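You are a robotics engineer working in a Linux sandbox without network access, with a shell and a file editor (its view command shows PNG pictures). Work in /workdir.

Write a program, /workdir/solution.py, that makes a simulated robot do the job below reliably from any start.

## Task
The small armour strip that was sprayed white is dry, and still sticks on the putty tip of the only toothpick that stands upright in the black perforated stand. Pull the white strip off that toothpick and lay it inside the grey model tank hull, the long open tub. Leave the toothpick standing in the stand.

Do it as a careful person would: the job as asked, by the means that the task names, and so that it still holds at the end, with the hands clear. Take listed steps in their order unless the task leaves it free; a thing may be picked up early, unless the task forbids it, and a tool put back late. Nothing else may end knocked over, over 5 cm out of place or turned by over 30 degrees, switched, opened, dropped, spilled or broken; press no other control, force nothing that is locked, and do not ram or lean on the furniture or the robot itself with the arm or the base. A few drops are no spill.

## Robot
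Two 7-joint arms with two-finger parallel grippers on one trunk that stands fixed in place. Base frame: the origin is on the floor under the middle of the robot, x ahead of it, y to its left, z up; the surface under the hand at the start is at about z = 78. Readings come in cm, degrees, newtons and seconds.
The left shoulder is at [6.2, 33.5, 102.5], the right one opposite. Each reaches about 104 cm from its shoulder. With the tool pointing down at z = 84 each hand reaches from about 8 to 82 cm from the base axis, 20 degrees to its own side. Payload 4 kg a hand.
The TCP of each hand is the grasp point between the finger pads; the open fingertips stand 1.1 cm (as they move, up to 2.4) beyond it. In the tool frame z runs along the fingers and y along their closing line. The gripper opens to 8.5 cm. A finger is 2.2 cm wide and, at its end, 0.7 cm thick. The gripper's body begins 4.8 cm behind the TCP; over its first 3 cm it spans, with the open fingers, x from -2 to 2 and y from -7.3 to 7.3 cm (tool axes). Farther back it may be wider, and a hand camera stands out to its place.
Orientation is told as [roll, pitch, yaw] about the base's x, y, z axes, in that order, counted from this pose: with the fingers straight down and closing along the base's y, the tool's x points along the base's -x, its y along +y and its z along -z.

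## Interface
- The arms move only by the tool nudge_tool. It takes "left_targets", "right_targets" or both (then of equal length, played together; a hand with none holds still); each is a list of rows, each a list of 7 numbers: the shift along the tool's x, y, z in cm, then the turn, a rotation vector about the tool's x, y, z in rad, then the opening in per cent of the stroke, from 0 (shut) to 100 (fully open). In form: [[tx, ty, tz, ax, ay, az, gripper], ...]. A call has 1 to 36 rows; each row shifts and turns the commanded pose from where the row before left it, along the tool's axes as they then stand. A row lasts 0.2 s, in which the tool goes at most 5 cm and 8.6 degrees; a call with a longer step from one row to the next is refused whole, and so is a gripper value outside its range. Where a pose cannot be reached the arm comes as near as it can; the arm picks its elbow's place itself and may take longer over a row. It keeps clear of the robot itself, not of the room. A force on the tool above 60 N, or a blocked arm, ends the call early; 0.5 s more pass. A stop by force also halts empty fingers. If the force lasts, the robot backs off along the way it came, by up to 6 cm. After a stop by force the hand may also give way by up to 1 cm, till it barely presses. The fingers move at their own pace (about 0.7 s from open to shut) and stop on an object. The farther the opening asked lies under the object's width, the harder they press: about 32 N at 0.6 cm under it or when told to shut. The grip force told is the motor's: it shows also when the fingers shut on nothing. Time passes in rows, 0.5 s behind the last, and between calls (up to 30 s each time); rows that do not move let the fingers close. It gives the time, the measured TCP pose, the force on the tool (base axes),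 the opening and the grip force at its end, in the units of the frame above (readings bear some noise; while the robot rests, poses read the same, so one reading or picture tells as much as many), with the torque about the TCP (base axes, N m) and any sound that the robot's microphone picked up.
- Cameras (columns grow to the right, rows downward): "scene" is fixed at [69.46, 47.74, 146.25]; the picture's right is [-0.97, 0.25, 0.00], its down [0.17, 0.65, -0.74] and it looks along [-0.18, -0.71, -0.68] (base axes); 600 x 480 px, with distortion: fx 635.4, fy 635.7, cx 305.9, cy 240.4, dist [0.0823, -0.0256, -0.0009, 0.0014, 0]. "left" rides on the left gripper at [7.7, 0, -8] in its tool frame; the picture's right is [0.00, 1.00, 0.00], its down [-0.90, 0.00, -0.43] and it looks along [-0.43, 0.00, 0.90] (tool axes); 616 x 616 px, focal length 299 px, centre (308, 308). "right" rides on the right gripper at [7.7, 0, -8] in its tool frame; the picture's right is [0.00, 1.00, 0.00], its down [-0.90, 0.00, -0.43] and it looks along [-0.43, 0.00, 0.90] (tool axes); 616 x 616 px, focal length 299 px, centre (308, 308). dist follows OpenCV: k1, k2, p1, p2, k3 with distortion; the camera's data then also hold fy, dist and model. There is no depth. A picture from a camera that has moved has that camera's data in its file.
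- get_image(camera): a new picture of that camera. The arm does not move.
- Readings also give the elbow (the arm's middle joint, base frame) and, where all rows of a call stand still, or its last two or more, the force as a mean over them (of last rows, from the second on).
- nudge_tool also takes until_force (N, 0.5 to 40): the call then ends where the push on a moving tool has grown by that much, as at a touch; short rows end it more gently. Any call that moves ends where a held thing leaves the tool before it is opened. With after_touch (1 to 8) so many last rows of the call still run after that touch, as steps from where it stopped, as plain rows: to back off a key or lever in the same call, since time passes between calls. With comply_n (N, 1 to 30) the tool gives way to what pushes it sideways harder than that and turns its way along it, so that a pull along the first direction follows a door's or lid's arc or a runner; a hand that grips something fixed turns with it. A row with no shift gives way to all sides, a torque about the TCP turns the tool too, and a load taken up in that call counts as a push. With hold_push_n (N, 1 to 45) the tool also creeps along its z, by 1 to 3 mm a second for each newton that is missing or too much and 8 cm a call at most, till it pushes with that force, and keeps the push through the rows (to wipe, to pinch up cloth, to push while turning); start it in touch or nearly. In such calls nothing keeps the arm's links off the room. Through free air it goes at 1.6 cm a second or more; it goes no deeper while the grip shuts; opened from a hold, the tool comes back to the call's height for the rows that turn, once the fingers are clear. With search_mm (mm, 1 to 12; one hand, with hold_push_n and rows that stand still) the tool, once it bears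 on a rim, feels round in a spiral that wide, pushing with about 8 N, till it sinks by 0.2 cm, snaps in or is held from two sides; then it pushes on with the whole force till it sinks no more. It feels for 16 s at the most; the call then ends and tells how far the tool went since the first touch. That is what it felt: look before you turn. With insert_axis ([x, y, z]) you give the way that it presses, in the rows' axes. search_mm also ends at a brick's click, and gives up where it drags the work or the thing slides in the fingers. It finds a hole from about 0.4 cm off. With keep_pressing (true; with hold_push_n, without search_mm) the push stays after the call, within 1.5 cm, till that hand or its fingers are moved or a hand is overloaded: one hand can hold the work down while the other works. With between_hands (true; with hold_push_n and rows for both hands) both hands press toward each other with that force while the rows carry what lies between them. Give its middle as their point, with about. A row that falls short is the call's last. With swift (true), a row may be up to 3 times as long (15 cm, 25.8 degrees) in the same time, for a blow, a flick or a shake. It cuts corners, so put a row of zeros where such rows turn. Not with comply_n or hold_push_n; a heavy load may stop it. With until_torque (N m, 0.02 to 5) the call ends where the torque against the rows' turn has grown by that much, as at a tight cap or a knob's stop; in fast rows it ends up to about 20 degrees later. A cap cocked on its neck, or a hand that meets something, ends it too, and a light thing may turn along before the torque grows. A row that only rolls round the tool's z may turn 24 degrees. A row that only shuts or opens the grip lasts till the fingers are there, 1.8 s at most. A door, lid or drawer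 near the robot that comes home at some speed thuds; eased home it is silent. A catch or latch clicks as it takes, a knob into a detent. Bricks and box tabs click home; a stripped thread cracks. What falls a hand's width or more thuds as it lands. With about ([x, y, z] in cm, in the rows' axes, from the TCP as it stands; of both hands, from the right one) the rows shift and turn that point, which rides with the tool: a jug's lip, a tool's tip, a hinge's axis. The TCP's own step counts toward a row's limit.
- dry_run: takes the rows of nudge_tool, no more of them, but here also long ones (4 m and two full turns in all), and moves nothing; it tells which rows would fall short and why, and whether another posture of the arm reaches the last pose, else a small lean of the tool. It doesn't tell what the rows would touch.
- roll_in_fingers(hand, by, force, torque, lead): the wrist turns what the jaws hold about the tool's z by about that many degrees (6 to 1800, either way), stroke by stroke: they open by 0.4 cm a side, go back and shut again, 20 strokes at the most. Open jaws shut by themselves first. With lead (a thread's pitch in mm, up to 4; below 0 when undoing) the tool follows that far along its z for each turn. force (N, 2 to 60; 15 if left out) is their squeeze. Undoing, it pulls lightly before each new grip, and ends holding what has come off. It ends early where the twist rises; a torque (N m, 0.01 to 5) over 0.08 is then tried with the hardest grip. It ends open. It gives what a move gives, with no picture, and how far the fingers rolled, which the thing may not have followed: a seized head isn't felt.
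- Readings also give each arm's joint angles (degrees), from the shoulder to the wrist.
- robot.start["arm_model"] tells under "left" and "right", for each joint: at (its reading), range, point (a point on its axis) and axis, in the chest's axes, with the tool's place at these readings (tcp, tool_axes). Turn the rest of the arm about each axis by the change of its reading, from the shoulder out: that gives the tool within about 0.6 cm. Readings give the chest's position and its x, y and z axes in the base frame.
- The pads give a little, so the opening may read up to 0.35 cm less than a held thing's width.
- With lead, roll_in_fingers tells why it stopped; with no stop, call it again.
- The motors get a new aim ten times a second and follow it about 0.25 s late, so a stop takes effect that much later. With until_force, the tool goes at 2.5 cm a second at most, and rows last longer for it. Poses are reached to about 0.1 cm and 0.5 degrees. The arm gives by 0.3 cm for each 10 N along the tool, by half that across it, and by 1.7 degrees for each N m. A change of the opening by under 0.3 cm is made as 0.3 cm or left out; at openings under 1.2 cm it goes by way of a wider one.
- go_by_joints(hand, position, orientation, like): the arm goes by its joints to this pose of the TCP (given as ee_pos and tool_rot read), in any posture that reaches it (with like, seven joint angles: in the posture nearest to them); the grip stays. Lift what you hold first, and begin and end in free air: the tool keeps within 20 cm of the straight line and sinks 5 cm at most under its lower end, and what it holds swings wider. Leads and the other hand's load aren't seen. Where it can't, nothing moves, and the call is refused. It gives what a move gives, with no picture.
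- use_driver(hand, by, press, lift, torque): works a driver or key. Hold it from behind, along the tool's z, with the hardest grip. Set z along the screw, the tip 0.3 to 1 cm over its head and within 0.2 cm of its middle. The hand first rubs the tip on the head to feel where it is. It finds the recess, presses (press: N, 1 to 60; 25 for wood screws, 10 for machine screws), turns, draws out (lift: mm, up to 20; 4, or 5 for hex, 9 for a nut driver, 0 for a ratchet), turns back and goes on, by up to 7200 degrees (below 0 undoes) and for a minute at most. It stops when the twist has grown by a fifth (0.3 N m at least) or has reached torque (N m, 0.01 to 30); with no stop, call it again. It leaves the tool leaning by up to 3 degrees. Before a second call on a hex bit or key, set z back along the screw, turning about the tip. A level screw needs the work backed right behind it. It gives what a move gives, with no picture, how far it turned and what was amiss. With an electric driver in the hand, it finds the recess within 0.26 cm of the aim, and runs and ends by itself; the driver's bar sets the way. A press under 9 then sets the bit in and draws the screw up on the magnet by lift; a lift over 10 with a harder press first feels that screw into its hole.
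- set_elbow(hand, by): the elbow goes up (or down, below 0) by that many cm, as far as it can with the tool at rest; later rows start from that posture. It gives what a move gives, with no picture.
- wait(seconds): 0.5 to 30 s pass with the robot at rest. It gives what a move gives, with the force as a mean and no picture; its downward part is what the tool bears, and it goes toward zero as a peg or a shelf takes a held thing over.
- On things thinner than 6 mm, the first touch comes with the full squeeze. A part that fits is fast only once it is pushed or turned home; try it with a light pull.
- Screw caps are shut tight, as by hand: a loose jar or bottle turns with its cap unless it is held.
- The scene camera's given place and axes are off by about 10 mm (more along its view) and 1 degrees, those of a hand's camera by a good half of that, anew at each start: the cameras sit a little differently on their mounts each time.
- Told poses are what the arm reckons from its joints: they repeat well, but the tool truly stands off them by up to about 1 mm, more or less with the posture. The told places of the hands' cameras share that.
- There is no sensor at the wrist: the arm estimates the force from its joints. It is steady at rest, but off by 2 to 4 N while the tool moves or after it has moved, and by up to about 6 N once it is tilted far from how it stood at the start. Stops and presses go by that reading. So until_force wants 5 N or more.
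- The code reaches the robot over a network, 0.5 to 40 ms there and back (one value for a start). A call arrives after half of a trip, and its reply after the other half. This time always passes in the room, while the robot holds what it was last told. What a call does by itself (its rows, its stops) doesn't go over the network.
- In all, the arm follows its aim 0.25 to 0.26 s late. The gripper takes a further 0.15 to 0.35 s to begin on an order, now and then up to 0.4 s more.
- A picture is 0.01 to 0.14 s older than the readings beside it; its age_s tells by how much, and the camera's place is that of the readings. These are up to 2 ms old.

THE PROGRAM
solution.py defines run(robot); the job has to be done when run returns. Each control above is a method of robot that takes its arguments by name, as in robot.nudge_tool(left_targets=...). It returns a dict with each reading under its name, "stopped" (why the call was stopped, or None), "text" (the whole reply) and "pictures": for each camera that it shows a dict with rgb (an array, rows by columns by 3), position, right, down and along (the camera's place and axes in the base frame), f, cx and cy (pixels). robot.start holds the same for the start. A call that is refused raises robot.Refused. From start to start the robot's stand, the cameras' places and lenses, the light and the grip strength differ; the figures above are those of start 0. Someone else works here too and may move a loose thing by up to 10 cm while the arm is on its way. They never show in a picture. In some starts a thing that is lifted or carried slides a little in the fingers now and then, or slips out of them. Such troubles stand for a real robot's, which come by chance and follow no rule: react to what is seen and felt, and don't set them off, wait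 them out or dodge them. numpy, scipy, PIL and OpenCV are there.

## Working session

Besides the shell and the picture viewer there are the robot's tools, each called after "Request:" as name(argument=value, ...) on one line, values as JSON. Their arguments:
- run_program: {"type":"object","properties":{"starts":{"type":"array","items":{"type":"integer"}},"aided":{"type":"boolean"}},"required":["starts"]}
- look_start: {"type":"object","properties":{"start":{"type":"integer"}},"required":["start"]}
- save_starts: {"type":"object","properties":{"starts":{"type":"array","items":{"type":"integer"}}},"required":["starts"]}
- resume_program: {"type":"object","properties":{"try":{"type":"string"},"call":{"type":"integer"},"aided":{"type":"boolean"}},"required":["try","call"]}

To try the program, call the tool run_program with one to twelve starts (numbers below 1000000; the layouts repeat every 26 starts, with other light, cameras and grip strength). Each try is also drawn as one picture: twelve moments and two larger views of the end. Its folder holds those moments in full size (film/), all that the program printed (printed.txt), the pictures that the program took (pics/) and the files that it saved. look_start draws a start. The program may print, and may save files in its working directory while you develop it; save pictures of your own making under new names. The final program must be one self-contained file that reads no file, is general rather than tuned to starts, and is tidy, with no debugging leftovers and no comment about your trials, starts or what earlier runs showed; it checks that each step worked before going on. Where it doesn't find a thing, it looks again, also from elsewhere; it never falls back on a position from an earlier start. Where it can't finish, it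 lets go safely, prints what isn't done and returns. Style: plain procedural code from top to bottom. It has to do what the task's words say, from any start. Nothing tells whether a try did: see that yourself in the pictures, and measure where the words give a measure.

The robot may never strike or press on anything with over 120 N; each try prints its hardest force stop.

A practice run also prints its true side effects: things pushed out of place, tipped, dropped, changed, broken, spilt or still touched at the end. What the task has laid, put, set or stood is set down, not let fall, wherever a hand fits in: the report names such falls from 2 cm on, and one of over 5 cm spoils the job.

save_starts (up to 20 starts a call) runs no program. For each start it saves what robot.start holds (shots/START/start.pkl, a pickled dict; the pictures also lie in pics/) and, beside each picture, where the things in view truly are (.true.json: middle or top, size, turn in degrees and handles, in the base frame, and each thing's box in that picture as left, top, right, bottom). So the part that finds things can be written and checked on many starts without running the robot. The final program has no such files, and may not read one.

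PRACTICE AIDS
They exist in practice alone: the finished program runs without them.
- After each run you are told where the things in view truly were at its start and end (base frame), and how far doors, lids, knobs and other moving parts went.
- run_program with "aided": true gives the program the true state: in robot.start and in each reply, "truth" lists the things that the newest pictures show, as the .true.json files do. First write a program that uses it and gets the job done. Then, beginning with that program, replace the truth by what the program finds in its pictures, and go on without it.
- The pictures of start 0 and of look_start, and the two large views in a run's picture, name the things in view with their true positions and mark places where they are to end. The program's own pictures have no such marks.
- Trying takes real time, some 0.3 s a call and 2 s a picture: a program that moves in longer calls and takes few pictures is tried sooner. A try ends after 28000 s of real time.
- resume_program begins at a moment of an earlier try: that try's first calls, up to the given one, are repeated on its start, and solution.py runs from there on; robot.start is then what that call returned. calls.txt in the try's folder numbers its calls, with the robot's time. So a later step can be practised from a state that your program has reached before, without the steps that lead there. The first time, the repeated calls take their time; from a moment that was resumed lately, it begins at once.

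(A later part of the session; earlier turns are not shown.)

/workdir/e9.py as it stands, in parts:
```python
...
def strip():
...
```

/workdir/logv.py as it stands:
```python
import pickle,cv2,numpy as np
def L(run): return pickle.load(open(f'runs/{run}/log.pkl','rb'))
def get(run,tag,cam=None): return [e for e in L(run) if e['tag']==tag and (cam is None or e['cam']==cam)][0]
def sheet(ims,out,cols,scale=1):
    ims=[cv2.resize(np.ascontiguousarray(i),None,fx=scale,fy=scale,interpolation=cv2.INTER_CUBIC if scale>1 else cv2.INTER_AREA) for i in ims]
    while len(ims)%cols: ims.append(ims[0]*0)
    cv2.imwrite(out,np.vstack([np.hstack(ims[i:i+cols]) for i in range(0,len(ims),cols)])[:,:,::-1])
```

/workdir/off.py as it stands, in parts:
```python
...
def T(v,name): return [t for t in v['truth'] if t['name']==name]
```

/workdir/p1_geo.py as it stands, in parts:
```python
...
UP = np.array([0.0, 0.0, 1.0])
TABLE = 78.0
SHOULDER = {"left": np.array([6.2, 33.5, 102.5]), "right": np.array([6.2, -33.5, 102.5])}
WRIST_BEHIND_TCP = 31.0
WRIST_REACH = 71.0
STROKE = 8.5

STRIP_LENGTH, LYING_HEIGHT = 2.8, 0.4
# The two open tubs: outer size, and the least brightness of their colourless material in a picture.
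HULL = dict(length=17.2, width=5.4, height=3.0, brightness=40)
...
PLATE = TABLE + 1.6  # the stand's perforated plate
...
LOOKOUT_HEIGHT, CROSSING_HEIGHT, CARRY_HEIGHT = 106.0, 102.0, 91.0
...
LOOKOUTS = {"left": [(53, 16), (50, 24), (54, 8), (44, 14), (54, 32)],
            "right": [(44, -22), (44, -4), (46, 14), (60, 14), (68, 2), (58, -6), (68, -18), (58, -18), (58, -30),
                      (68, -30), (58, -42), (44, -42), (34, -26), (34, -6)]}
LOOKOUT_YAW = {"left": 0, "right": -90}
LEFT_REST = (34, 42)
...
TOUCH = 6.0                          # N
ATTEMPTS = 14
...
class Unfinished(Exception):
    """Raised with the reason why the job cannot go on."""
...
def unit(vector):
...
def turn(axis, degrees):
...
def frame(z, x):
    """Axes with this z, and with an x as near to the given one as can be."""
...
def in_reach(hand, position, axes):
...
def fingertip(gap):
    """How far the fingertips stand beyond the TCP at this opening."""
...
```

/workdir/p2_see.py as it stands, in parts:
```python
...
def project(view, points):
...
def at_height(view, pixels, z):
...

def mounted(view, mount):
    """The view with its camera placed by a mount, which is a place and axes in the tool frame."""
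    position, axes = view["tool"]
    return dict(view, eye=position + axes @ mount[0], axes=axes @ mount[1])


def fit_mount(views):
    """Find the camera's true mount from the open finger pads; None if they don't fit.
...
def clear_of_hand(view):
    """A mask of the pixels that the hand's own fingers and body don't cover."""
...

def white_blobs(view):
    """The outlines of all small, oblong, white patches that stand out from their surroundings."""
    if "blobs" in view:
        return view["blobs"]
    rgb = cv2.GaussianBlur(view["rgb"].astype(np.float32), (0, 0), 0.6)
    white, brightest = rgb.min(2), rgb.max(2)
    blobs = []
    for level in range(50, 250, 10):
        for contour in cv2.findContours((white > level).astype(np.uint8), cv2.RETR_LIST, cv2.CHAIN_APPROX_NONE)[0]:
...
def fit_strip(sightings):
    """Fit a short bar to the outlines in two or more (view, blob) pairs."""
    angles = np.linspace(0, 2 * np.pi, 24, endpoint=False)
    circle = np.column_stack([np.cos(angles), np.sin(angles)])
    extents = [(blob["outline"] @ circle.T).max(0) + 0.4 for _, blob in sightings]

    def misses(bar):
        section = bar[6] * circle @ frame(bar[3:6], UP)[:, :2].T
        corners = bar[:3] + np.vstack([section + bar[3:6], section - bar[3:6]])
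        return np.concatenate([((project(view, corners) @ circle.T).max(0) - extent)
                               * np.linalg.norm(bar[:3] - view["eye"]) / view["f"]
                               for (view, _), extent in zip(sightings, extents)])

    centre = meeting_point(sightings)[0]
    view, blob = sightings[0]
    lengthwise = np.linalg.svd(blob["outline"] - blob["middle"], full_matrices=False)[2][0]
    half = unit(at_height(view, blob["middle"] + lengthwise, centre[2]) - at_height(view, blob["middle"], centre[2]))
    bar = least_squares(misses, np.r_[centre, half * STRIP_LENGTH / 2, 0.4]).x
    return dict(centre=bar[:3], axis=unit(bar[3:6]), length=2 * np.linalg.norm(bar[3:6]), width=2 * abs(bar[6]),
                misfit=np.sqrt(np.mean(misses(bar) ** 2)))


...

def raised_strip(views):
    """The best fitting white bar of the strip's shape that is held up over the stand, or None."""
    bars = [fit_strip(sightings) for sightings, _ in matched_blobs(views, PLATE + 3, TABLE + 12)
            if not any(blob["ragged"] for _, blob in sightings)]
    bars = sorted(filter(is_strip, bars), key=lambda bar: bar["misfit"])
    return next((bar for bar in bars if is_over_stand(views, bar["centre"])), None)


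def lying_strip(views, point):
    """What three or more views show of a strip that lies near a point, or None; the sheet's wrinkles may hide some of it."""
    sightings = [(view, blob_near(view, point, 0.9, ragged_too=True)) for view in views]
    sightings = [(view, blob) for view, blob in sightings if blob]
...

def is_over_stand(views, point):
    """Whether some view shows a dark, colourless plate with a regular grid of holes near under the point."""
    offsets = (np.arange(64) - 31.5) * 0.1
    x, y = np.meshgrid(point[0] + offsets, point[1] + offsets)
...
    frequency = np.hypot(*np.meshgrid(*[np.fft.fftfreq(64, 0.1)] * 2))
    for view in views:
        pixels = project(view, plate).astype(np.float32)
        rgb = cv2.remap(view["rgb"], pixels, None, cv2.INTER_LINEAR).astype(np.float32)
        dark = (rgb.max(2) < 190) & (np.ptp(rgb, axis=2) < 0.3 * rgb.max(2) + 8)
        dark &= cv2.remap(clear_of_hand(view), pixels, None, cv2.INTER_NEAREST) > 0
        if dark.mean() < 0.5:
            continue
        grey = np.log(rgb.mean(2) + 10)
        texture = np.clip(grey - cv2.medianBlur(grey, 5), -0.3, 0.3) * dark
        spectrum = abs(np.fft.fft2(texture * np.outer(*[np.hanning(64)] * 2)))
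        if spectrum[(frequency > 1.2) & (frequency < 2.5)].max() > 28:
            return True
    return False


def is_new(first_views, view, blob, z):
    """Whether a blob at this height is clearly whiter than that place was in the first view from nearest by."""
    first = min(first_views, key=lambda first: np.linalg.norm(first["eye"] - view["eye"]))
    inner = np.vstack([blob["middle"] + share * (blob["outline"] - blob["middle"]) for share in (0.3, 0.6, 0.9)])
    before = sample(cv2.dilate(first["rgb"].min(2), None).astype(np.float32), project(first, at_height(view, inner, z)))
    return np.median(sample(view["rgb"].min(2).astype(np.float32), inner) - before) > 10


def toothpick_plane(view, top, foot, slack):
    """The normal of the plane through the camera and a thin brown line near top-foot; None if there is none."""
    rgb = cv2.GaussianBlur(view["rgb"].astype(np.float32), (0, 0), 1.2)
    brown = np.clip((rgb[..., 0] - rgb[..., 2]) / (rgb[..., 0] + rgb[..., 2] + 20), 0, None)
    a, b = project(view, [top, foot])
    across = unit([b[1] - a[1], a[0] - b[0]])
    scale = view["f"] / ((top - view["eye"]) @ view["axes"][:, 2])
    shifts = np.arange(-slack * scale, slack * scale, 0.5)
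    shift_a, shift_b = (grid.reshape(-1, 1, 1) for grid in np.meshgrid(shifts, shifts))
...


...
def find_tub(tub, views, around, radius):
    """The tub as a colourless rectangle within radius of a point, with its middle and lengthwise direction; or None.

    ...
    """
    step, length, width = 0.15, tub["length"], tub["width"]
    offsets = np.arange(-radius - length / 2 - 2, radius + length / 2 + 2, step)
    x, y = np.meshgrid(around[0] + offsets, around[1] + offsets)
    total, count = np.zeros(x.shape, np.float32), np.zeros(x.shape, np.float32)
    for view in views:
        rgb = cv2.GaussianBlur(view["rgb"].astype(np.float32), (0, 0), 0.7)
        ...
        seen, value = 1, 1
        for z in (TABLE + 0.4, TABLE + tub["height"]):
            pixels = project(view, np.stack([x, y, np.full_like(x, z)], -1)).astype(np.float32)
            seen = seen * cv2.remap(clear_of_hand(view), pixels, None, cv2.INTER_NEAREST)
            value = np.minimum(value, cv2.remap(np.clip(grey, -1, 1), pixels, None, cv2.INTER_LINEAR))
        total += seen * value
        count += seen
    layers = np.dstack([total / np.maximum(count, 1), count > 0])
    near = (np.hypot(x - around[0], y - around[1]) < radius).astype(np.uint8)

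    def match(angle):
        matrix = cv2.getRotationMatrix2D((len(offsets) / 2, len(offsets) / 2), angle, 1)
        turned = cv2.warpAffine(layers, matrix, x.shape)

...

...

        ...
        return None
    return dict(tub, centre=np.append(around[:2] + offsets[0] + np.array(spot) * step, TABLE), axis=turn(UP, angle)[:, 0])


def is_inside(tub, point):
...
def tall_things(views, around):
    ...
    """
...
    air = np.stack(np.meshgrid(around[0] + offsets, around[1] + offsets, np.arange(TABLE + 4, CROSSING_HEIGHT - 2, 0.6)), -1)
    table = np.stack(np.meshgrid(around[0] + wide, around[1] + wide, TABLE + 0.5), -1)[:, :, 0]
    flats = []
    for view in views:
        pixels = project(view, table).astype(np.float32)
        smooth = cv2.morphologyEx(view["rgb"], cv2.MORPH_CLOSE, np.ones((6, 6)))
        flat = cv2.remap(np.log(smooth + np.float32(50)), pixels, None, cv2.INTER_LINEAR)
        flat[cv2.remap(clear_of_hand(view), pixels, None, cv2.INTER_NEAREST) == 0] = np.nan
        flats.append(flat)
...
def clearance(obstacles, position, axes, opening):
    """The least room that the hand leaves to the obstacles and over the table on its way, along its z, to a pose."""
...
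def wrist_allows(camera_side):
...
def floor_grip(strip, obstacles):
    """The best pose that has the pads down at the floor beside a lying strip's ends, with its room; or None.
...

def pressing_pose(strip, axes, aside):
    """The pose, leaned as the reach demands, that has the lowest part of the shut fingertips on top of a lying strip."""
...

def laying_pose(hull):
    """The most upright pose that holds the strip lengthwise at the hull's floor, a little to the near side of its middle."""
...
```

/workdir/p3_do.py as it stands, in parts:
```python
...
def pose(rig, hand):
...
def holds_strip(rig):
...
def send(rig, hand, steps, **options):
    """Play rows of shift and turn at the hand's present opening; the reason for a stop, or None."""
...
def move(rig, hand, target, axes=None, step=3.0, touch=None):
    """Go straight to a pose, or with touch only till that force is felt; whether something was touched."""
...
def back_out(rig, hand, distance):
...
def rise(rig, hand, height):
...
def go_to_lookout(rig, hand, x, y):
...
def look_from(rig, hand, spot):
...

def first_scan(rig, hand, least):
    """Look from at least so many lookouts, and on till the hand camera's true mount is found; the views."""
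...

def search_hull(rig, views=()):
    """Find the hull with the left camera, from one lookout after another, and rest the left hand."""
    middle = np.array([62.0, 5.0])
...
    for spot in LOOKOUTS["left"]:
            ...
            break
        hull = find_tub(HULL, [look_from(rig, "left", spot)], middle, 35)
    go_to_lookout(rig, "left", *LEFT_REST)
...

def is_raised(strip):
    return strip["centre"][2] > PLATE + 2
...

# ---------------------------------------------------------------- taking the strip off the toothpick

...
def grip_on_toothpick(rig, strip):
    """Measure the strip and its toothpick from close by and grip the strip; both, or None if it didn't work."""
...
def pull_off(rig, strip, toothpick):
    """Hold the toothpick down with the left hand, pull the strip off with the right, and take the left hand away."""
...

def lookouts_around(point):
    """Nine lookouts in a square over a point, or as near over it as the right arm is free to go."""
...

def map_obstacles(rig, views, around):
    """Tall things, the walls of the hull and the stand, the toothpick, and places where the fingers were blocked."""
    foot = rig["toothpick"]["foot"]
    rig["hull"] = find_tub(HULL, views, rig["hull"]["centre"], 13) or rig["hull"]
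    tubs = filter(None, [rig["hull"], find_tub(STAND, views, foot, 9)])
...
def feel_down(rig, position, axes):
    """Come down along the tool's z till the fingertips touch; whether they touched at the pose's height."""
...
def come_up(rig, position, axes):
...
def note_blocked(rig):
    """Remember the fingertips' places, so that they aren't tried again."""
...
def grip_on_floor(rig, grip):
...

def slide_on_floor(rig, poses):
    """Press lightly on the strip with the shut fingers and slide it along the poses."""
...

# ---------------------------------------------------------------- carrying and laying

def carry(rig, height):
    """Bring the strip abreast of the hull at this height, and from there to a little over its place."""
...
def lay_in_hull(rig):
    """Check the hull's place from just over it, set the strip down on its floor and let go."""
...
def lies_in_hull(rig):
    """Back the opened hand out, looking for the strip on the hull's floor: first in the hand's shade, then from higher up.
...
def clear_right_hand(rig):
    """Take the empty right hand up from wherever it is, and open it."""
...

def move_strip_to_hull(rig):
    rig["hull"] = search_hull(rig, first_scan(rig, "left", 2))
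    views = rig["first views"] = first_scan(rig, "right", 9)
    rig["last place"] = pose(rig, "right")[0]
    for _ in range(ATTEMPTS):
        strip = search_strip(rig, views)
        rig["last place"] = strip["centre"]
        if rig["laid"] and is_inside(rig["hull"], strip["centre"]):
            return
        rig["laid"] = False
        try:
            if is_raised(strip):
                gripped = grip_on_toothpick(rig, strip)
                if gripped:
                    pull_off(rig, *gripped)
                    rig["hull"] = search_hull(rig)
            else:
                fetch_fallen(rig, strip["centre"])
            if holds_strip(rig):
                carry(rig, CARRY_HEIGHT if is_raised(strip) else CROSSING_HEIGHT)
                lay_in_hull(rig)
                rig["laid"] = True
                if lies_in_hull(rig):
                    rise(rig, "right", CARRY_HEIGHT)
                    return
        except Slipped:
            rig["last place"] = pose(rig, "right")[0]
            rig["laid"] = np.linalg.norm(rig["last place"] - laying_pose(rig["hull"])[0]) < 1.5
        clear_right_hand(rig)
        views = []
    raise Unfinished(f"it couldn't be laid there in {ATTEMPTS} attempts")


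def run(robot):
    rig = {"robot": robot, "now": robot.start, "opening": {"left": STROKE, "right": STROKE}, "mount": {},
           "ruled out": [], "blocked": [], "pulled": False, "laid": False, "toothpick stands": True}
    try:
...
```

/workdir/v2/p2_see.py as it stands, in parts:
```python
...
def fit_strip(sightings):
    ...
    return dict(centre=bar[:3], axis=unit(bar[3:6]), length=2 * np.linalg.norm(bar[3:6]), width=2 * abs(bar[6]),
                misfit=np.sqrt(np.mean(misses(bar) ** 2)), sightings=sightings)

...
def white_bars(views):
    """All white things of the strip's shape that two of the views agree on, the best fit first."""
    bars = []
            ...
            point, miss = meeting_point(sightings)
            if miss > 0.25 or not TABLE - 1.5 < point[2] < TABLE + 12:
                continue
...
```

```bash
cd /workdir && cat > t9.py <<'EOF'
exec(open('off.py').read())
V=L('030_start0'); P=np.array([77.3,8.4,78.2]); ims=[]
sel=[v for v in V if v['t']>200 and np.linalg.norm(v['tool'][0][:2]-[68,2])<1]
print(len(sel),[round(v['t']) for v in sel])
for v in [w for w in V if np.linalg.norm(w['tool'][0][:2]-[68,2])<1][:1]+sel[:9]:
    q=project(v,P); R=45; k=240/(2*R)
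    M=np.array([[k,0,120-k*q[0]],[0,k,120-k*q[1]]]); im=cv2.warpAffine(v['rgb'],M,(240,240),flags=cv2.INTER_CUBIC)
    for bl in white_blobs(v): cv2.polylines(im,[((bl['outline']-q)*k+120).astype(np.int32)],True,(255,0,0),1)
    ims.append(im)
sheet(ims,'m1.png',5,1)
m=[v for v in V if v['hand']=='right' and v['mount'] is not None][0]['mount']
F=[mounted(v,m) for v in V if v['by']=='first_scan' and v['hand']=='right']
for v in [v for v in V if v['t']>620 and v['by']=='search_strip']:
    f=min(F,key=lambda f:np.linalg.norm(f['eye']-v['eye']))
    print(round(v['t']),v['tool'][0][:2].round(),round(np.linalg.norm(f['eye']-v['eye']),2),round(np.degrees(Rotation.from_matrix(f['axes'].T@v['axes']).magnitude()),2),round(v['rgb'].mean()/f['rgb'].mean(),3),[at_height(v,b['middle'],78.3)[:2].round().tolist() for b in white_blobs(v) if is_new(F,v,b,78.3) and b['length']<45])
EOF
python3 t9.py | cut -c1-220
```

```text
9 [207, 258, 313, 356, 412, 465, 518, 569, 625]
625 [68.  2.] 0.03 0.39 1.063 [[119.0, 4.0], [71.0, 17.0], [65.0, 20.0], [96.0, 21.0], [94.0, -6.0], [65.0, 6.0], [131.0, -29.0]]
627 [60. 14.] 0.24 0.64 1.202 [[56.0, 20.0], [55.0, 6.0], [64.0, 43.0], [122.0, 0.0], [87.0, 31.0], [121.0, -13.0], [62.0, -2.0], [120.0, -53.0], [106.0, -20.0], [90.0, -45.0], [124.0, -64.0], [62.0, -23.0], [56.0, 11.0]
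630 [58. -6.] 0.16 0.17 0.889 []
633 [ 68. -18.] 0.17 0.59 1.039 [[62.0, 3.0], [59.0, 1.0]]
639 [46. 14.] 0.22 0.24 0.993 [[76.0, 31.0], [78.0, 8.0]]
645 [ 58. -18.] 0.17 0.44 0.968 [[62.0, 1.0]]
651 [44. -4.] 0.06 0.3 1.095 [[52.0, -66.0], [55.0, -66.0], [-21.0, -87.0], [67.0, 2.0], [6.0, -94.0], [66.0, -15.0]]
660 [ 68. -30.] 10.0 0.42 1.085 [[59.0, -81.0], [58.0, -9.0], [70.0, -90.0], [103.0, -27.0], [60.0, -31.0], [70.0, -80.0], [59.0, -84.0], [68.0, -33.0], [69.0, -44.0], [66.0, -78.0], [64.0, -31.0], [62.0, -31.0], [95.0, 
680 [ 58. -18.] 0.15 0.73 0.917 [[-7.0, -101.0]]
682 [ 44. -22.] 0.07 0.62 0.947 [[79.0, -22.0]]
684 [58. -6.] 0.17 0.44 0.951 [[121.0, -94.0], [77.0, 8.0], [79.0, 8.0]]
688 [ 58. -30.] 0.11 0.37 1.032 [[77.0, -21.0], [78.0, -82.0]]
691 [ 68. -18.] 0.21 0.41 1.124 [[85.0, -78.0], [44.0, -10.0], [61.0, -20.0], [14.0, -89.0], [62.0, -19.0], [57.0, -1.0], [70.0, -88.0], [60.0, -22.0], [57.0, -1.0], [59.0, -22.0], [101.0, 1.0], [65.0, -22.0], [68.0, 2.0
696 [44. -4.] 0.17 0.51 1.069 [[69.0, -79.0], [65.0, -8.0]]
702 [ 68. -30.] 10.06 0.14 1.128 [[70.0, -90.0], [103.0, -27.0], [59.0, -81.0], [84.0, -73.0], [68.0, -33.0], [58.0, -9.0], [73.0, -59.0], [69.0, -44.0], [59.0, -83.0], [53.0, -17.0], [3.0, -114.0], [61.0, -32.0], [95.0,
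710 [ 34. -26.] 10.79 0.56 1.021 [[-11.0, -48.0], [-31.0, -109.0], [57.0, -71.0], [-5.0, -117.0], [73.0, -64.0]]
717 [34. -6.] 10.24 0.36 0.994 [[78.0, -49.0], [95.0, -99.0], [68.0, -9.0], [67.0, -7.0], [94.0, -99.0], [70.0, -6.0], [66.0, -7.0], [93.0, -94.0], [-30.0, -89.0], [70.0, -14.0], [89.0, -80.0], [70.0, -19.0]]
741 [ 58. -42.] 12.04 0.3 1.033 [[70.0, -73.0], [87.0, -69.0], [64.0, -75.0], [75.0, -115.0], [59.0, -60.0], [112.0, -116.0], [70.0, -81.0], [68.0, -49.0], [74.0, -58.0], [68.0, -79.0], [115.0, -123.0], [88.0, -96.0], [-
743 [ 68. -30.] 10.03 0.22 1.103 [[58.0, -9.0], [62.0, -22.0], [59.0, -81.0], [70.0, -90.0], [103.0, -27.0], [70.0, -80.0], [69.0, -44.0], [70.0, -83.0], [69.0, -49.0], [59.0, -84.0], [59.0, -77.0], [64.0, -31.0], [63.0,
745 [ 58. -30.] 0.13 0.2 1.068 [[78.0, -50.0], [79.0, -85.0], [64.0, -81.0], [68.0, -49.0], [77.0, -21.0], [54.0, -30.0]]
```

View /workdir/m1.png

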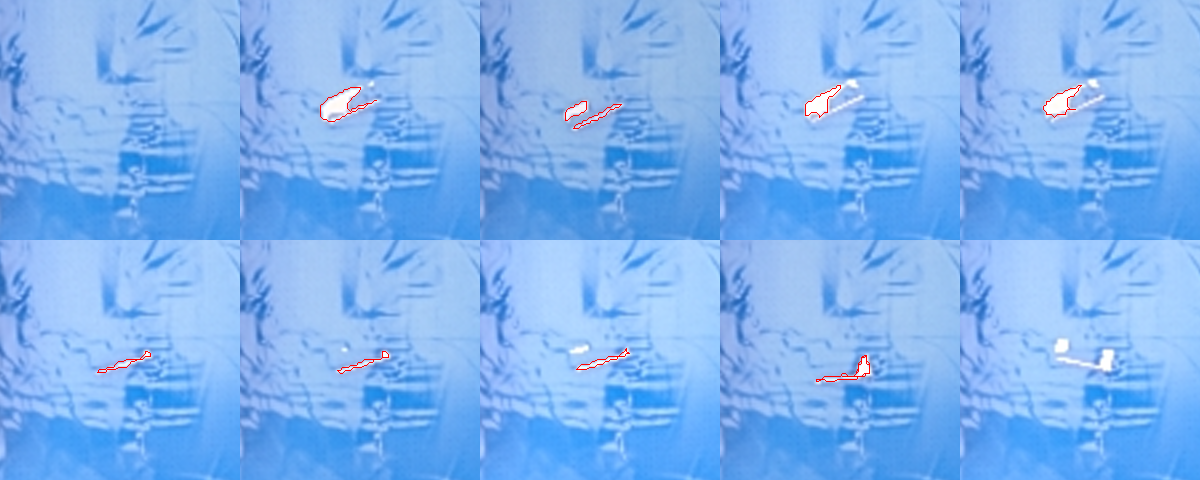

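```bash
cd /workdir && ls runs/030_start0 && awk '{print}' runs/030_start0/calls.txt | cut -c1-150 | grep -n -E "^ *(1[89][0-9]|2[0-2][0-9])\b" | awk -F: '{ $1=""; print}' | sed -n '1,48p' | cut -c1-110 | grep -v get_image | head -40
```

```text
calls.txt
film
film.png
log.pkl
pics
printed.txt
solution.py
 180 254.9 s nudge_tool
 181 256.8 s nudge_tool
 182 257.9 s nudge_tool
 184 259.8 s nudge_tool
 186 262.6 s nudge_tool
 188 265.8 s nudge_tool
 190 267.3 s nudge_tool
 192 268.8 s nudge_tool
 194 270.4 s nudge_tool
 196 271.8 s nudge_tool
 198 273.5 s nudge_tool
 200 274.8 s nudge_tool
 202 276.3 s nudge_tool
 204 277.8 s nudge_tool
 207 283.2 s nudge_tool
 208 287.4 s nudge_tool
 209 290.7 s nudge_tool
 210 293.2 s nudge_tool
 211 296.7 s nudge_tool
 212 297.8 s nudge_tool
 213 298.9 s nudge_tool
 214 300.0 s nudge_tool
 215 301.1 s nudge_tool
 216 302.2 s nudge_tool
 217 303.3 s nudge_tool
 218 304.4 s nudge_tool
 219 305.5 s nudge_tool
 220 306.6 s nudge_tool
 221 307.9 s nudge_tool
 222 309.2 s nudge_tool
 223 311.1 s nudge_tool
 224 313.4 s nudge_tool
 226 315.2 s nudge_tool
```

```bash
cd /workdir && cat > x5.py <<'EOF'

np.set_printoptions(precision=2,suppress=True,linewidth=200)
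def truth(rig):
    t=[t for t in rig['robot'].get_image(camera='right')['truth'] if 'strip' in t['name']][0]
    return dict(centre=np.array(t['centre']),axis=turn(UP,t['yaw'])[:,0],length=2.8,yaw=t['yaw']%180,tilt=t.get('tilt'))
def run(robot):
    rig={"robot":robot,"now":robot.wait(seconds=0.5),"opening":{"left":STROKE,"right":0.0},"mount":{}}
    F=lambda:np.array(rig['now']['right_contact_force']).round(1)
    go_to_lookout(rig,'right',68,8); s=truth(rig); print(s)
    for mode,shift,twist,yaw in (('deep',(0,-3),0,0),('hold',(-2,-2),0,0),('hold',(0,0.1),50,90),('deep',(2,0),-50,0),('hold',(0,-5),0,90)):
        a0=turn(UP,yaw)@frame(-UP,np.array([1.,0.3,0]))
        P=[pressing_pose(dict(s,centre=s['centre']+k*np.array([*shift,0])),turn(UP,twist*k)@a0,0) for k in np.linspace(0,1,4)]
        p,a=P[0]; move(rig,'right',p+4*UP,a); f0=F()
        move(rig,'right',p-0.9*UP,a,step=0.3,touch=TOUCH); dz=pose(rig,'right')[0][2]-p[2]; print(mode,shift,twist,a[:,2],'dz',round(dz,2),f0,F(),end=' ')
        if mode=='deep':
            send(rig,'right',[[*(a.T@[0,0,-0.2]),0,0,0],np.zeros(6)]); print(F(),end=' ')
        for (p0,a0),(p1,a1) in zip(P,P[1:]):
            r=Rotation.from_matrix(a0.T@a1).as_rotvec(); d=a0.T@(p1-p0)
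            steps=[[*Rotation.from_rotvec(-r*k/4).apply(d/4),*r/4] for k in range(4)]
            st=send(rig,'right',steps,**({'hold_push_n':6} if mode=='hold' else {})); print(st or '',round(pose(rig,'right')[0][2]-p1[2],2),end=' ')
        print(F(),end=' ')
        back_out(rig,'right',5); n=truth(rig); print('\n  ->',n['centre']-s['centre'],round(n['yaw']-s['yaw']),n['tilt']); s=n
EOF
cat p1_geo.py p2_see.py p3_do.py x5.py > solution.py
```

```text
(no output)
```

Request:
resume_program(try="030_start0", call=182, aided=true)

```text
start 0: the program ran to its end; ended at 328 s after 40 calls; force stops 0; side effects: none; picture: runs/031_start0/film.png
truly, at the start (base frame, cm): toothpick with putty middle [74.5, -21.9, 81.3], turned -10.0 degrees; airbrush needle stop middle [54.5, -10.5, 93.9], turned to 0.0 degrees (shut 0.0, open 270.0); airbrush trigger middle [60.5, -4.7, 92.0], turned to -0.0 degrees (shut 0.0, open 22.0); airbrush middle [59.1, -5.5, 90.8], turned -134.0 degrees; braided air hose middle [57.3, -33.0, 79.9]; model stowage box middle [56.0, 20.0, 79.0], turned -80.0 degrees; airbrush cup lid middle [63.0, -22.5, 78.5], turned -90.0 degrees; airbrush holder middle [57.7, -8.6, 85.2], turned -90.0 degrees; toothpick with putty middle [64.9, 1.1, 78.3], turned 59.0 degrees; long side armour plate middle [55.3, 26.9, 78.2], turned -84.0 degrees; painted armour strip middle [73.4, -21.6, 84.3], turned -10.0 degrees; model tank hull middle [68.0, 12.4, 79.6], turned -90.0 degrees; mixing cup middle [64.0, 23.5, 80.0], turned -90.0 degrees; small bent armour plate middle [67.4, -0.9, 78.5], turned 59.0 degrees; spray-out pot middle [73.0, -33.0, 82.3], turned -90.0 degrees; perforated parts stand middle [72.0, -19.4, 79.2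], turned -90.0 degrees
truly, at the end (base frame, cm): toothpick with putty middle [74.5, -21.6, 81.3], turned -12.0 degrees; painted armour strip middle [78.7, 5.6, 78.2], turned 157.0 degrees; small bent armour plate middle [67.4, -0.9, 78.5], turned 59.0 degrees; toothpick with putty middle [64.9, 1.1, 78.3], turned 59.0 degrees; turntable platter middle [89.2, -5.5, 79.9], turned to 0.0 degrees (shut 0.0, open 360.0); painting turntable middle [89.2, -5.5, 78.7], turned -90.0 degrees; model tank hull middle [68.0, 12.4, 79.6], turned -90.0 degrees; toothpick middle [88.7, 12.6, 78.6], turned -4.0 degrees; toothpick middle [89.2, 12.5, 78.6], turned -4.0 degrees; airbrush middle [59.1, -5.5, 90.8], turned -134.0 degrees; toothpick middle [89.7, 12.5, 78.6], turned -4.0 degrees; airbrush trigger middle [60.5, -4.7, 92.0], turned to -0.0 degrees (shut 0.0, open 22.0); toothpick tray middle [90.0, 12.5, 78.6], turned -94.0 degrees; toothpick middle [90.2, 12.5, 78.6], turned -4.0 degrees; toothpick middle [90.7, 12.4, 78.6], turned -4.0 degrees; toothpick middle [91.2, 12.4, 78.6], turned -4.0 degrees
truly, parts that move: airbrush needle stop turns from 0 (shut) to 270 (open) degrees: 0 at the start, 0 to 0 on the way, 0 at the end; airbrush trigger turns from 0 (shut) to 22 (open) degrees: -0 at the start, -0 to -0 on the way, -0 at the end; turntable platter turns from 0 (shut) to 360 (open) degrees: 0 at the start, 0 to 0 on the way, 0 at the end; pressure knob turns from 0 (shut) to 300 (open) degrees: 150 at the start, 150 to 150 on the way, 150 at the end; extractor switch turns from -12 (shut) to 12 (open) degrees: -12 at the start, -12 to -12 on the way, -12 at the end; shaker cup slides from 0 (shut) to 4 (open) mm: -0 at the start, -0 to -0 on the way,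 -0 at the end; tweezers leaf turns from 0 (shut) to 5 (open) degrees: -0 at the start, -0 to -0 on the way, -0 at the end
{'centre': array([77.2,  8.7, 78.2]), 'axis': array([-0.91, -0.41,  0.  ]), 'length': 2.8, 'yaw': 24.0, 'tilt': 118}
deep (0, -3) 0 [ 0.35  0.21 -0.91] dz -0.09 [-0.3  1.2 -0.1] [1.6 1.7 1.4] [0.5 1.6 1. ]  -0.13  -0.23  -0.19 [-1.2  1.4 -0.3] 
  -> [ 0.7 -3.6  0. ] 137 118
hold (-2, -2) 0 [ 0.33  0.18 -0.93] dz 0.06 [ 1.2  0.4 -1.2] [-0.2  0.3  1.7]  -0.09  -0.34  -0.35 [3.  3.1 9.2] 
  -> [0.  0.2 0. ] 1 118
hold (0, 0.1) 50 [ 0.33  0.18 -0.93] dz -0.01 [ 1.9  1.8 -1.2] [1.3 0.3 3.1]  -0.11  -0.29  -0.37 [-1.3  1.6  4.7] 
  -> [ 0.2 -0.1  0. ] 5 118
deep (2, 0) -50 [ 0.33  0.18 -0.93] dz -0.3 [1.  2.3 1.1] [ 0.7 -1.   0.2] [ 0.1 -1.3  1.7]  -0.36  -0.39  -0.4 [-0.6  1.   4.2] 
  -> [0.5 0.4 0. ] -10 118
hold (0, -5) 0 [ 0.36  0.19 -0.91] dz -0.02 [-0.6  2.3 -0.4] [ 1.1 -0.3  1.8]  -0.17  -0.41  -0.39 [-0.1  4.8  6.3] 
  -> [0.1 0.  0. ] 0 118
```

```bash
cd /workdir && python3 - <<'EOF'
old=open('v2/p2_see.py').read()
s=open('p2_see.py').read()
# blobs go back to the plain version
a=old[old.index("def white_blobs("):old.index("def is_over_stand(")]
s=s[:s.index("def white_blobs(")]+a+s[s.index("def is_over_stand("):]
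s=s.replace("misfit=np.sqrt(np.mean(misses(bar) ** 2)), sightings=sightings)","misfit=np.sqrt(np.mean(misses(bar) ** 2)))")
s=s.replace('''    """All white things of the strip's shape that two of the views agree on, the best fit first."""''','''    """All white things of the strip's shape, held up as on a toothpick, that two of the views agree on; the best fit first."""''')
s=s.replace("not TABLE - 1.5 < point[2] < TABLE + 12","not PLATE + 3 < point[2] < TABLE + 12")
i=s.index("def is_new("); j=s.index("def toothpick_plane(")
s=s[:i]+'''def plane(around, radius, step, z):
    """A level, square grid of points."""
    offsets = np.arange(-radius, radius, step)
    return np.stack(np.broadcast_arrays(around[0] + offsets, around[1] + offsets[:, None], z), -1)


def laid_flat(view, image, points, interpolation=cv2.INTER_LINEAR):
    """What an image of this view holds at each point of a grid; zero outside it."""
    return cv2.remap(image, project(view, points).astype(np.float32), None, interpolation)


def newly_white(view, first):
    """A mask of what is white in a view and was darker in the first view from the same lookout, exposure aside."""
    rows, columns = np.indices(view["rgb"].shape[:2])
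    table = at_height(view, np.stack([columns, rows], -1), TABLE)
    now = cv2.GaussianBlur(view["rgb"], (0, 0), 0.6)
    before = laid_flat(first, cv2.GaussianBlur(first["rgb"], (0, 0), 0.6).min(2), table)
    gain = 100 * np.log((now.min(2) + 20.0) / (before + 20.0))
    usual_gain = cv2.medianBlur(np.clip(gain + 128, 0, 255).astype(np.uint8), 41) - 128.0
    brighter = 100 * np.log((now.min(2) + 20.0) / (cv2.dilate(before, None) + 20.0)) - usual_gain > 7
    white = (now.min(2) > 120) & (now.min(2) > 0.72 * now.max(2))
    return (brighter & white & (before > 0) & (clear_of_hand(view) > 0)).astype(np.float32)


def small_patch(masked_views, around, radius, step, heights):
    """The points of the small, lone patch that the most masks agree on at one of the heights; None if under three do."""
    best, best_score = None, 0.0
    for z in heights:
        points = plane(around, radius, step, z)
        votes = sum(laid_flat(view, mask, points) for view, mask in masked_views)
        weight = votes ** 2 * (votes > 2.2)
        inner, outer = (cv2.boxFilter(weight, -1, (int(size / step) | 1,) * 2, normalize=False) for size in (3.4, 6.0))
        _, score, _, (column, row) = cv2.minMaxLoc(inner - 2 * (outer - inner))
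        if score > best_score + 1:
            middle = points[row, column]
            votes *= abs(points - middle).max(2) < 1.8
            best, best_score = points[votes > max(2.2, 0.5 * votes.max())], score
    return best


def lying_strip(views, first_views):
    """The fallen strip as a newly white patch, which the sheet's wrinkles may break into specks; or None."""
    masked = [(view, newly_white(view, first)) for view, first in zip(views, first_views)]
    patch = small_patch(masked, TABLE_MIDDLE, 50, 0.15, (TABLE + 0.3, TABLE + 0.8, PLATE - 0.2))
    if patch is None:
        return None
    masked.sort(key=lambda pair: np.linalg.norm(pair[0]["eye"] - patch.mean(0)))
    patch = small_patch(masked[:9], patch.mean(0), 3.5, 0.05, np.arange(TABLE + 0.2, PLATE + 1, 0.1))
    if patch is None:
        return None
    corners = cv2.boxPoints(cv2.minAreaRect(patch[:, :2].astype(np.float32)))
    long_side = max(corners[0] - corners[1], corners[2] - corners[1], key=np.linalg.norm)
    length = np.linalg.norm(long_side)
    if not 0.6 < length < STRIP_LENGTH + 0.8:
        return None
    return dict(centre=np.append(corners.mean(0), patch[0, 2]), axis=np.append(long_side / length, 0.0), length=length)


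'''+s[j:]
# the shared grid helpers, used by the older finders too
s=s.replace('''    offsets = (np.arange(64) - 31.5) * 0.1
    x, y = np.meshgrid(point[0] + offsets, point[1] + offsets)
    plate = np.stack([x, y, np.full_like(x, PLATE)], -1)
''','''    plate = plane(point, 3.15, 0.099, PLATE)
''').replace('''        pixels = project(view, plate).astype(np.float32)
        rgb = cv2.remap(view["rgb"], pixels, None, cv2.INTER_LINEAR).astype(np.float32)
''','''        rgb = laid_flat(view, view["rgb"], plate).astype(np.float32)
''').replace('''cv2.remap(clear_of_hand(view), pixels, None, cv2.INTER_NEAREST) > 0
        if dark''','''laid_flat(view, clear_of_hand(view), plate) > 0
        if dark''')
s=s.replace('''    plate = plane(point, 3.15, 0.099, PLATE)
    frequency = np.hypot(*np.meshgrid(*[np.fft.fftfreq(64, 0.1)] * 2))''','''    plate = plane(point, 3.2, 0.1, PLATE)
    frequency = np.hypot(*np.meshgrid(*[np.fft.fftfreq(len(plate), 0.1)] * 2))''').replace("np.hanning(64)","np.hanning(len(plate))")
s=s.replace('''    offsets = np.arange(-radius - length / 2 - 2, radius + length / 2 + 2, step)
    x, y = np.meshgrid(around[0] + offsets, around[1] + offsets)
    total, count = np.zeros(x.shape, np.float32), np.zeros(x.shape, np.float32)
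''','''    table = plane(around, radius + length / 2 + 2, step, TABLE)
    size = table.shape[:2]
    total, count = np.zeros(size, np.float32), np.zeros(size, np.float32)
''').replace('''        for z in (TABLE + 0.4, TABLE + tub["height"]):
            pixels = project(view, np.stack([x, y, np.full_like(x, z)], -1)).astype(np.float32)
            seen = seen * cv2.remap(clear_of_hand(view), pixels, None, cv2.INTER_NEAREST)
            value = np.minimum(value, cv2.remap(np.clip(grey, -1, 1), pixels, None, cv2.INTER_LINEAR))
''','''        for height in (0.4, tub["height"]):
            seen = seen * laid_flat(view, clear_of_hand(view), table + height * UP)
            value = np.minimum(value, laid_flat(view, np.clip(grey, -1, 1), table + height * UP))
''').replace("(np.hypot(x - around[0], y - around[1]) < radius)","(np.linalg.norm(table[..., :2] - around[:2], axis=2) < radius)")
s=s.replace("(len(offsets) / 2, len(offsets) / 2)","(size[0] / 2, size[1] / 2)").replace("matrix, x.shape)","matrix, size)")
s=s.replace("centre=np.append(around[:2] + offsets[0] + np.array(spot) * step, TABLE)","centre=table[0, 0] + np.append(spot, 0.0) * step")
s=s.replace('''    offsets, wide = np.arange(-19, 19, 0.6), np.arange(-42, 42, 0.25)
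    air = np.stack(np.meshgrid(around[0] + offsets, around[1] + offsets, np.arange(TABLE + 4, CROSSING_HEIGHT - 2, 0.6)), -1)
    table = np.stack(np.meshgrid(around[0] + wide, around[1] + wide, TABLE + 0.5), -1)[:, :, 0]
''','''    air = np.array([plane(around, 19, 0.6, z) for z in np.arange(TABLE + 4, CROSSING_HEIGHT - 2, 0.6)])
    table = plane(around, 42, 0.25, TABLE + 0.5)
''').replace('''        pixels = project(view, table).astype(np.float32)
''','').replace('''cv2.remap(np.log(smooth + np.float32(50)), pixels, None, cv2.INTER_LINEAR)''','''laid_flat(view, np.log(smooth + np.float32(50)), table)''').replace('''flat[cv2.remap(clear_of_hand(view), pixels, None, cv2.INTER_NEAREST) == 0]''','''flat[laid_flat(view, cv2.erode(clear_of_hand(view), None, borderValue=0), table) == 0]''')
h=s[s.index("def plane("):s.index("def newly_white(")]
s=s.replace(h,'').replace("def mounted(",h.replace(", interpolation=cv2.INTER_LINEAR","").replace("None, interpolation)","None, cv2.INTER_LINEAR)")+"def mounted(")
i=s.index("def pressing_pose("); j=s.index("def laying_pose(")
s=s[:i]+'''def pushing_poses(start, end, obstacles):
    """Axes and two places for the TCP with which the flat of the shut pads sweeps the floor from start to end; or None."""
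    forward = unit(end - start)
    across = np.cross(forward, UP)
    uprights = [frame(-UP, side) for side in (across, -across) if wrist_allows(side)]
    options = itertools.product(range(-35, 36, 5), (0, 10, -10, 20, 32, 45), (0.0, 0.6, -0.6))
    for along, sideways, aside in sorted(options, key=lambda option: np.abs(option) @ (1, 3, 40)):
        for upright in uprights:
            axes = upright @ Rotation.from_euler("XY", (along, sideways), degrees=True).as_matrix()
            corners = np.array(list(itertools.product((-1.0, 1.0), (-0.7, 0.7), [fingertip(0)]))) @ axes.T
            low_part = np.average(corners, 0, np.exp(-corners[:, 2] / 0.5))
            offset = (aside - low_part @ across) * across - (corners @ forward).max() * forward - corners[:, 2].min() * UP
            places = np.linspace(start, end, 6) + offset
            if all(in_reach("right", place + 3 * UP, axes) and clearance(obstacles, place, axes, 0.0) > 0 for place in places):
                return dict(start=places[0], end=places[-1], axes=axes)
    return None


def floor_push(strip, obstacles):
    """The shortest push that brings a lying strip to where it can be gripped; or None.

    Pushed from the side, the strip comes to lie flat against the pads; pushed end on, it keeps its direction.
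    """
    low = obstacles[obstacles[:, 2] < strip["centre"][2] + 1.5, :2]

    def room(centre, axis):
        outline = centre + np.outer([-1.0, -0.5, 0.0, 0.5, 1.0], axis)
        return np.linalg.norm(low[:, None] - outline[:, :2], axis=2).min(initial=0.7)

    floor = strip["centre"] - LYING_HEIGHT / 2 * UP
    across = np.cross(strip["axis"], UP)
    for distance, angle, side in itertools.product((2.0, 3.5, 5.0, 7.0, 10.0), (0, 15, -15, 30, -30, 45, -45, 60, -60, 90), (1, -1)):
        forward = side * turn(UP, angle) @ across
        axis = forward if angle == 90 else np.cross(forward, UP)
        goal = dict(strip, centre=strip["centre"] + distance * forward, axis=axis)
        way = [room(strip["centre"] + share * distance * forward, axis) for share in np.linspace(0.4, 1, 6)]
        if distance < abs(angle) / 20 or min(way) < room(strip["centre"], strip["axis"]) - 0.05:
            continue
        grip = floor_grip(goal, obstacles)
        if grip and grip["room"] > 0.4 and in_reach("right", grip["position"] + 7 * UP, grip["axes"]):
            behind = [abs(forward @ lying) * STRIP_LENGTH / 2 + np.linalg.norm(np.cross(forward, lying)) * STRIP_WIDTH / 2
                      for lying in (strip["axis"], axis)]
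            push = pushing_poses(floor - (behind[0] + 0.6) * forward, floor + (distance - behind[1]) * forward, obstacles)
            if push:
                return push
    return None


'''+s[j:]
open('p2_see.py','w').write(s)

g=open('p1_geo.py').read()
g=g.replace("STRIP_LENGTH, LYING_HEIGHT = 2.8, 0.4","STRIP_LENGTH, STRIP_WIDTH, LYING_HEIGHT = 2.8, 1.1, 0.4")
g=g.replace("TABLE = 78.0\n","TABLE = 78.0\nTABLE_MIDDLE = np.array([60.0, -5.0, TABLE])\n")
i=g.index('            "right": [(44, -22)'); j=g.index("LOOKOUT_YAW =")
g=g[:i]+'''            "right": [(x, y) for column, x in enumerate((44, 56, 68)) for y in (-32, -20.5, -9, 2.5, 14)[::(-1) ** column]]}
'''+g[j:]
open('p1_geo.py','w').write(g)

s=open('p3_do.py').read()
i=s.index("def first_scan("); j=s.index("def search_hull(")
s=s[:i]+'''def scan(rig, hand, offset=(0, 0)):
    return [look_from(rig, hand, np.add(spot, offset)) for spot in LOOKOUTS[hand]]


def calibrate(rig, hand, views):
    """Find the hand camera's true mount from views with open fingers; the views, placed by it."""
    mount = fit_mount(views) or fit_mount(scan(rig, hand, (-4, -4)))
    if not mount:
        raise Unfinished(f"the {hand} camera doesn't show its finger pads clearly")
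    rig["mount"][hand] = mount
    return [mounted(view, mount) for view in views]


'''+s[j:]
i=s.index("def is_raised("); j=s.index("# ---------------------------------------------------------------- taking the strip off")
s=s[:i]+'''def raised_strip(views):
    """The strip on its toothpick over the stand, from any three views in a row; or None."""
    for first in range(len(views) - 2):
        three = views[first:first + 3]
        for bar in white_bars(three):
            if is_over_stand(three, bar["centre"]):
                return bar
    return None


'''+s[j:]
i=s.index("def lookouts_around("); j=s.index("def map_obstacles(")
s=s[:i]+s[j:]
s=s.replace('''    foot = rig["toothpick"]["foot"]
    rig["hull"] =''','''    views = sorted(views, key=lambda view: np.linalg.norm(view["tool"][0] - around))[:9]
    foot = rig["toothpick"]["foot"]
    rig["hull"] =''')
i=s.index("def slide_on_floor("); j=s.index("# ---------------------------------------------------------------- carrying and laying")
s=s[:i]+'''def push_on_floor(rig, push):
    rig["opening"]["right"] = 0.0
    if not feel_down(rig, push["start"], push["axes"]):
        note_blocked(rig)
    else:
        start = pose(rig, "right")[0] + 0.1 * UP
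        move(rig, "right", start)
        if move(rig, "right", start + push["end"] - push["start"], step=0.5, touch=2 * TOUCH):
            note_blocked(rig)
        move(rig, "right", pose(rig, "right")[0] - 0.4 * unit(push["end"] - push["start"]))
    come_up(rig, pose(rig, "right")[0], push["axes"])


def fetch_fallen(rig, strip, views):
    """Pick a fallen strip up or, failing a way to, push it to where there is one."""
    obstacles = map_obstacles(rig, views, strip["centre"])
    grip = floor_grip(strip, obstacles)
    if grip:
        grip_on_floor(rig, grip)
        return
    push = floor_push(strip, obstacles)
    if not push:
        raise Unfinished(f"it fell to {np.round(strip['centre'])}, where the hand can't get at it")
    push_on_floor(rig, push)


'''+s[j:]
i=s.index("def move_strip_to_hull("); j=s.index("def run(")
s=s[:i]+'''def move_strip_to_hull(rig):
    rig["hull"] = search_hull(rig, calibrate(rig, "left", scan(rig, "left")))
    views = first_views = calibrate(rig, "right", scan(rig, "right"))
    misses = 0
    for _ in range(ATTEMPTS):
        fallen = lying_strip(views, first_views) if rig["pulled"] else None
        raised = None if fallen else raised_strip(views) or raised_strip(scan(rig, "right", (-5, -5)))
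        if fallen and rig["laid"] and is_inside(rig["hull"], fallen["centre"]):
            return
        misses = 0 if fallen or raised else misses + 1
        if misses == 2:
            raise Unfinished("the white strip wasn't found")
        try:
            if fallen:
                rig["laid"] = False
                fetch_fallen(rig, fallen, views)
            elif raised:
                gripped = grip_on_toothpick(rig, raised)
                if gripped:
                    pull_off(rig, *gripped)
                    rig["hull"] = search_hull(rig)
            if holds_strip(rig):
                carry(rig, CARRY_HEIGHT if raised else CROSSING_HEIGHT)
                lay_in_hull(rig)
                rig["laid"] = True
                if lies_in_hull(rig):
                    rise(rig, "right", CARRY_HEIGHT)
                    return
        except Slipped:
            rig["laid"] = np.linalg.norm(pose(rig, "right")[0] - laying_pose(rig["hull"])[0]) < 1.5
        clear_right_hand(rig)
        views = scan(rig, "right")
    raise Unfinished(f"it couldn't be laid there in {ATTEMPTS} attempts")


'''+s[j:]
s=s.replace('''"ruled out": [], ''','')
s=s.replace('''    middle = np.array([62.0, 5.0])
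    hull = find_tub(HULL, views, middle, 35) if views else None''','''    hull = find_tub(HULL, views, TABLE_MIDDLE, 42) if views else None''').replace("spot)], middle, 35)","spot)], TABLE_MIDDLE, 42)")
open('p3_do.py','w').write(s)
EOF
grep -n "LOOKOUTS\b" -A1 p1_geo.py | head; python3 - <<'EOF'
exec(open('/workdir/off.py').read())
V=L('030_start0')
m=[v for v in V if v['hand']=='right' and v['mount'] is not None][0]['mount']
F=[mounted(v,m) for v in V if v['by']=='first_scan' and v['hand']=='right']
S=[v for v in V if v['t']>620 and v['by']=='search_strip']
pairs={}
for v in S:
    k=min(range(len(F)),key=lambda k:np.linalg.norm(F[k]['eye']-v['eye']))
    if np.linalg.norm(F[k]['eye']-v['eye'])<1: pairs[k]=v
t=time.time(); print(len(pairs),lying_strip(list(pairs.values()),[F[k] for k in pairs]),time.time()-t)
print([int(newly_white(v,F[k]).sum()) for k,v in pairs.items()])
EOF
```

```text
29:LOOKOUTS = {"left": [(53, 16), (50, 24), (54, 8), (44, 14), (54, 32)],
30-            "right": [(x, y) for column, x in enumerate((44, 56, 68)) for y in (-32, -20.5, -9, 2.5, 14)[::(-1) ** column]]}
9 {'centre': array([77.46,  8.64, 78.2 ]), 'axis': array([-0.97,  0.26,  0.  ]), 'length': np.float32(2.950231)} 1.610525131225586
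[399, 497, 344, 223, 142, 233, 185, 104, 192]
```

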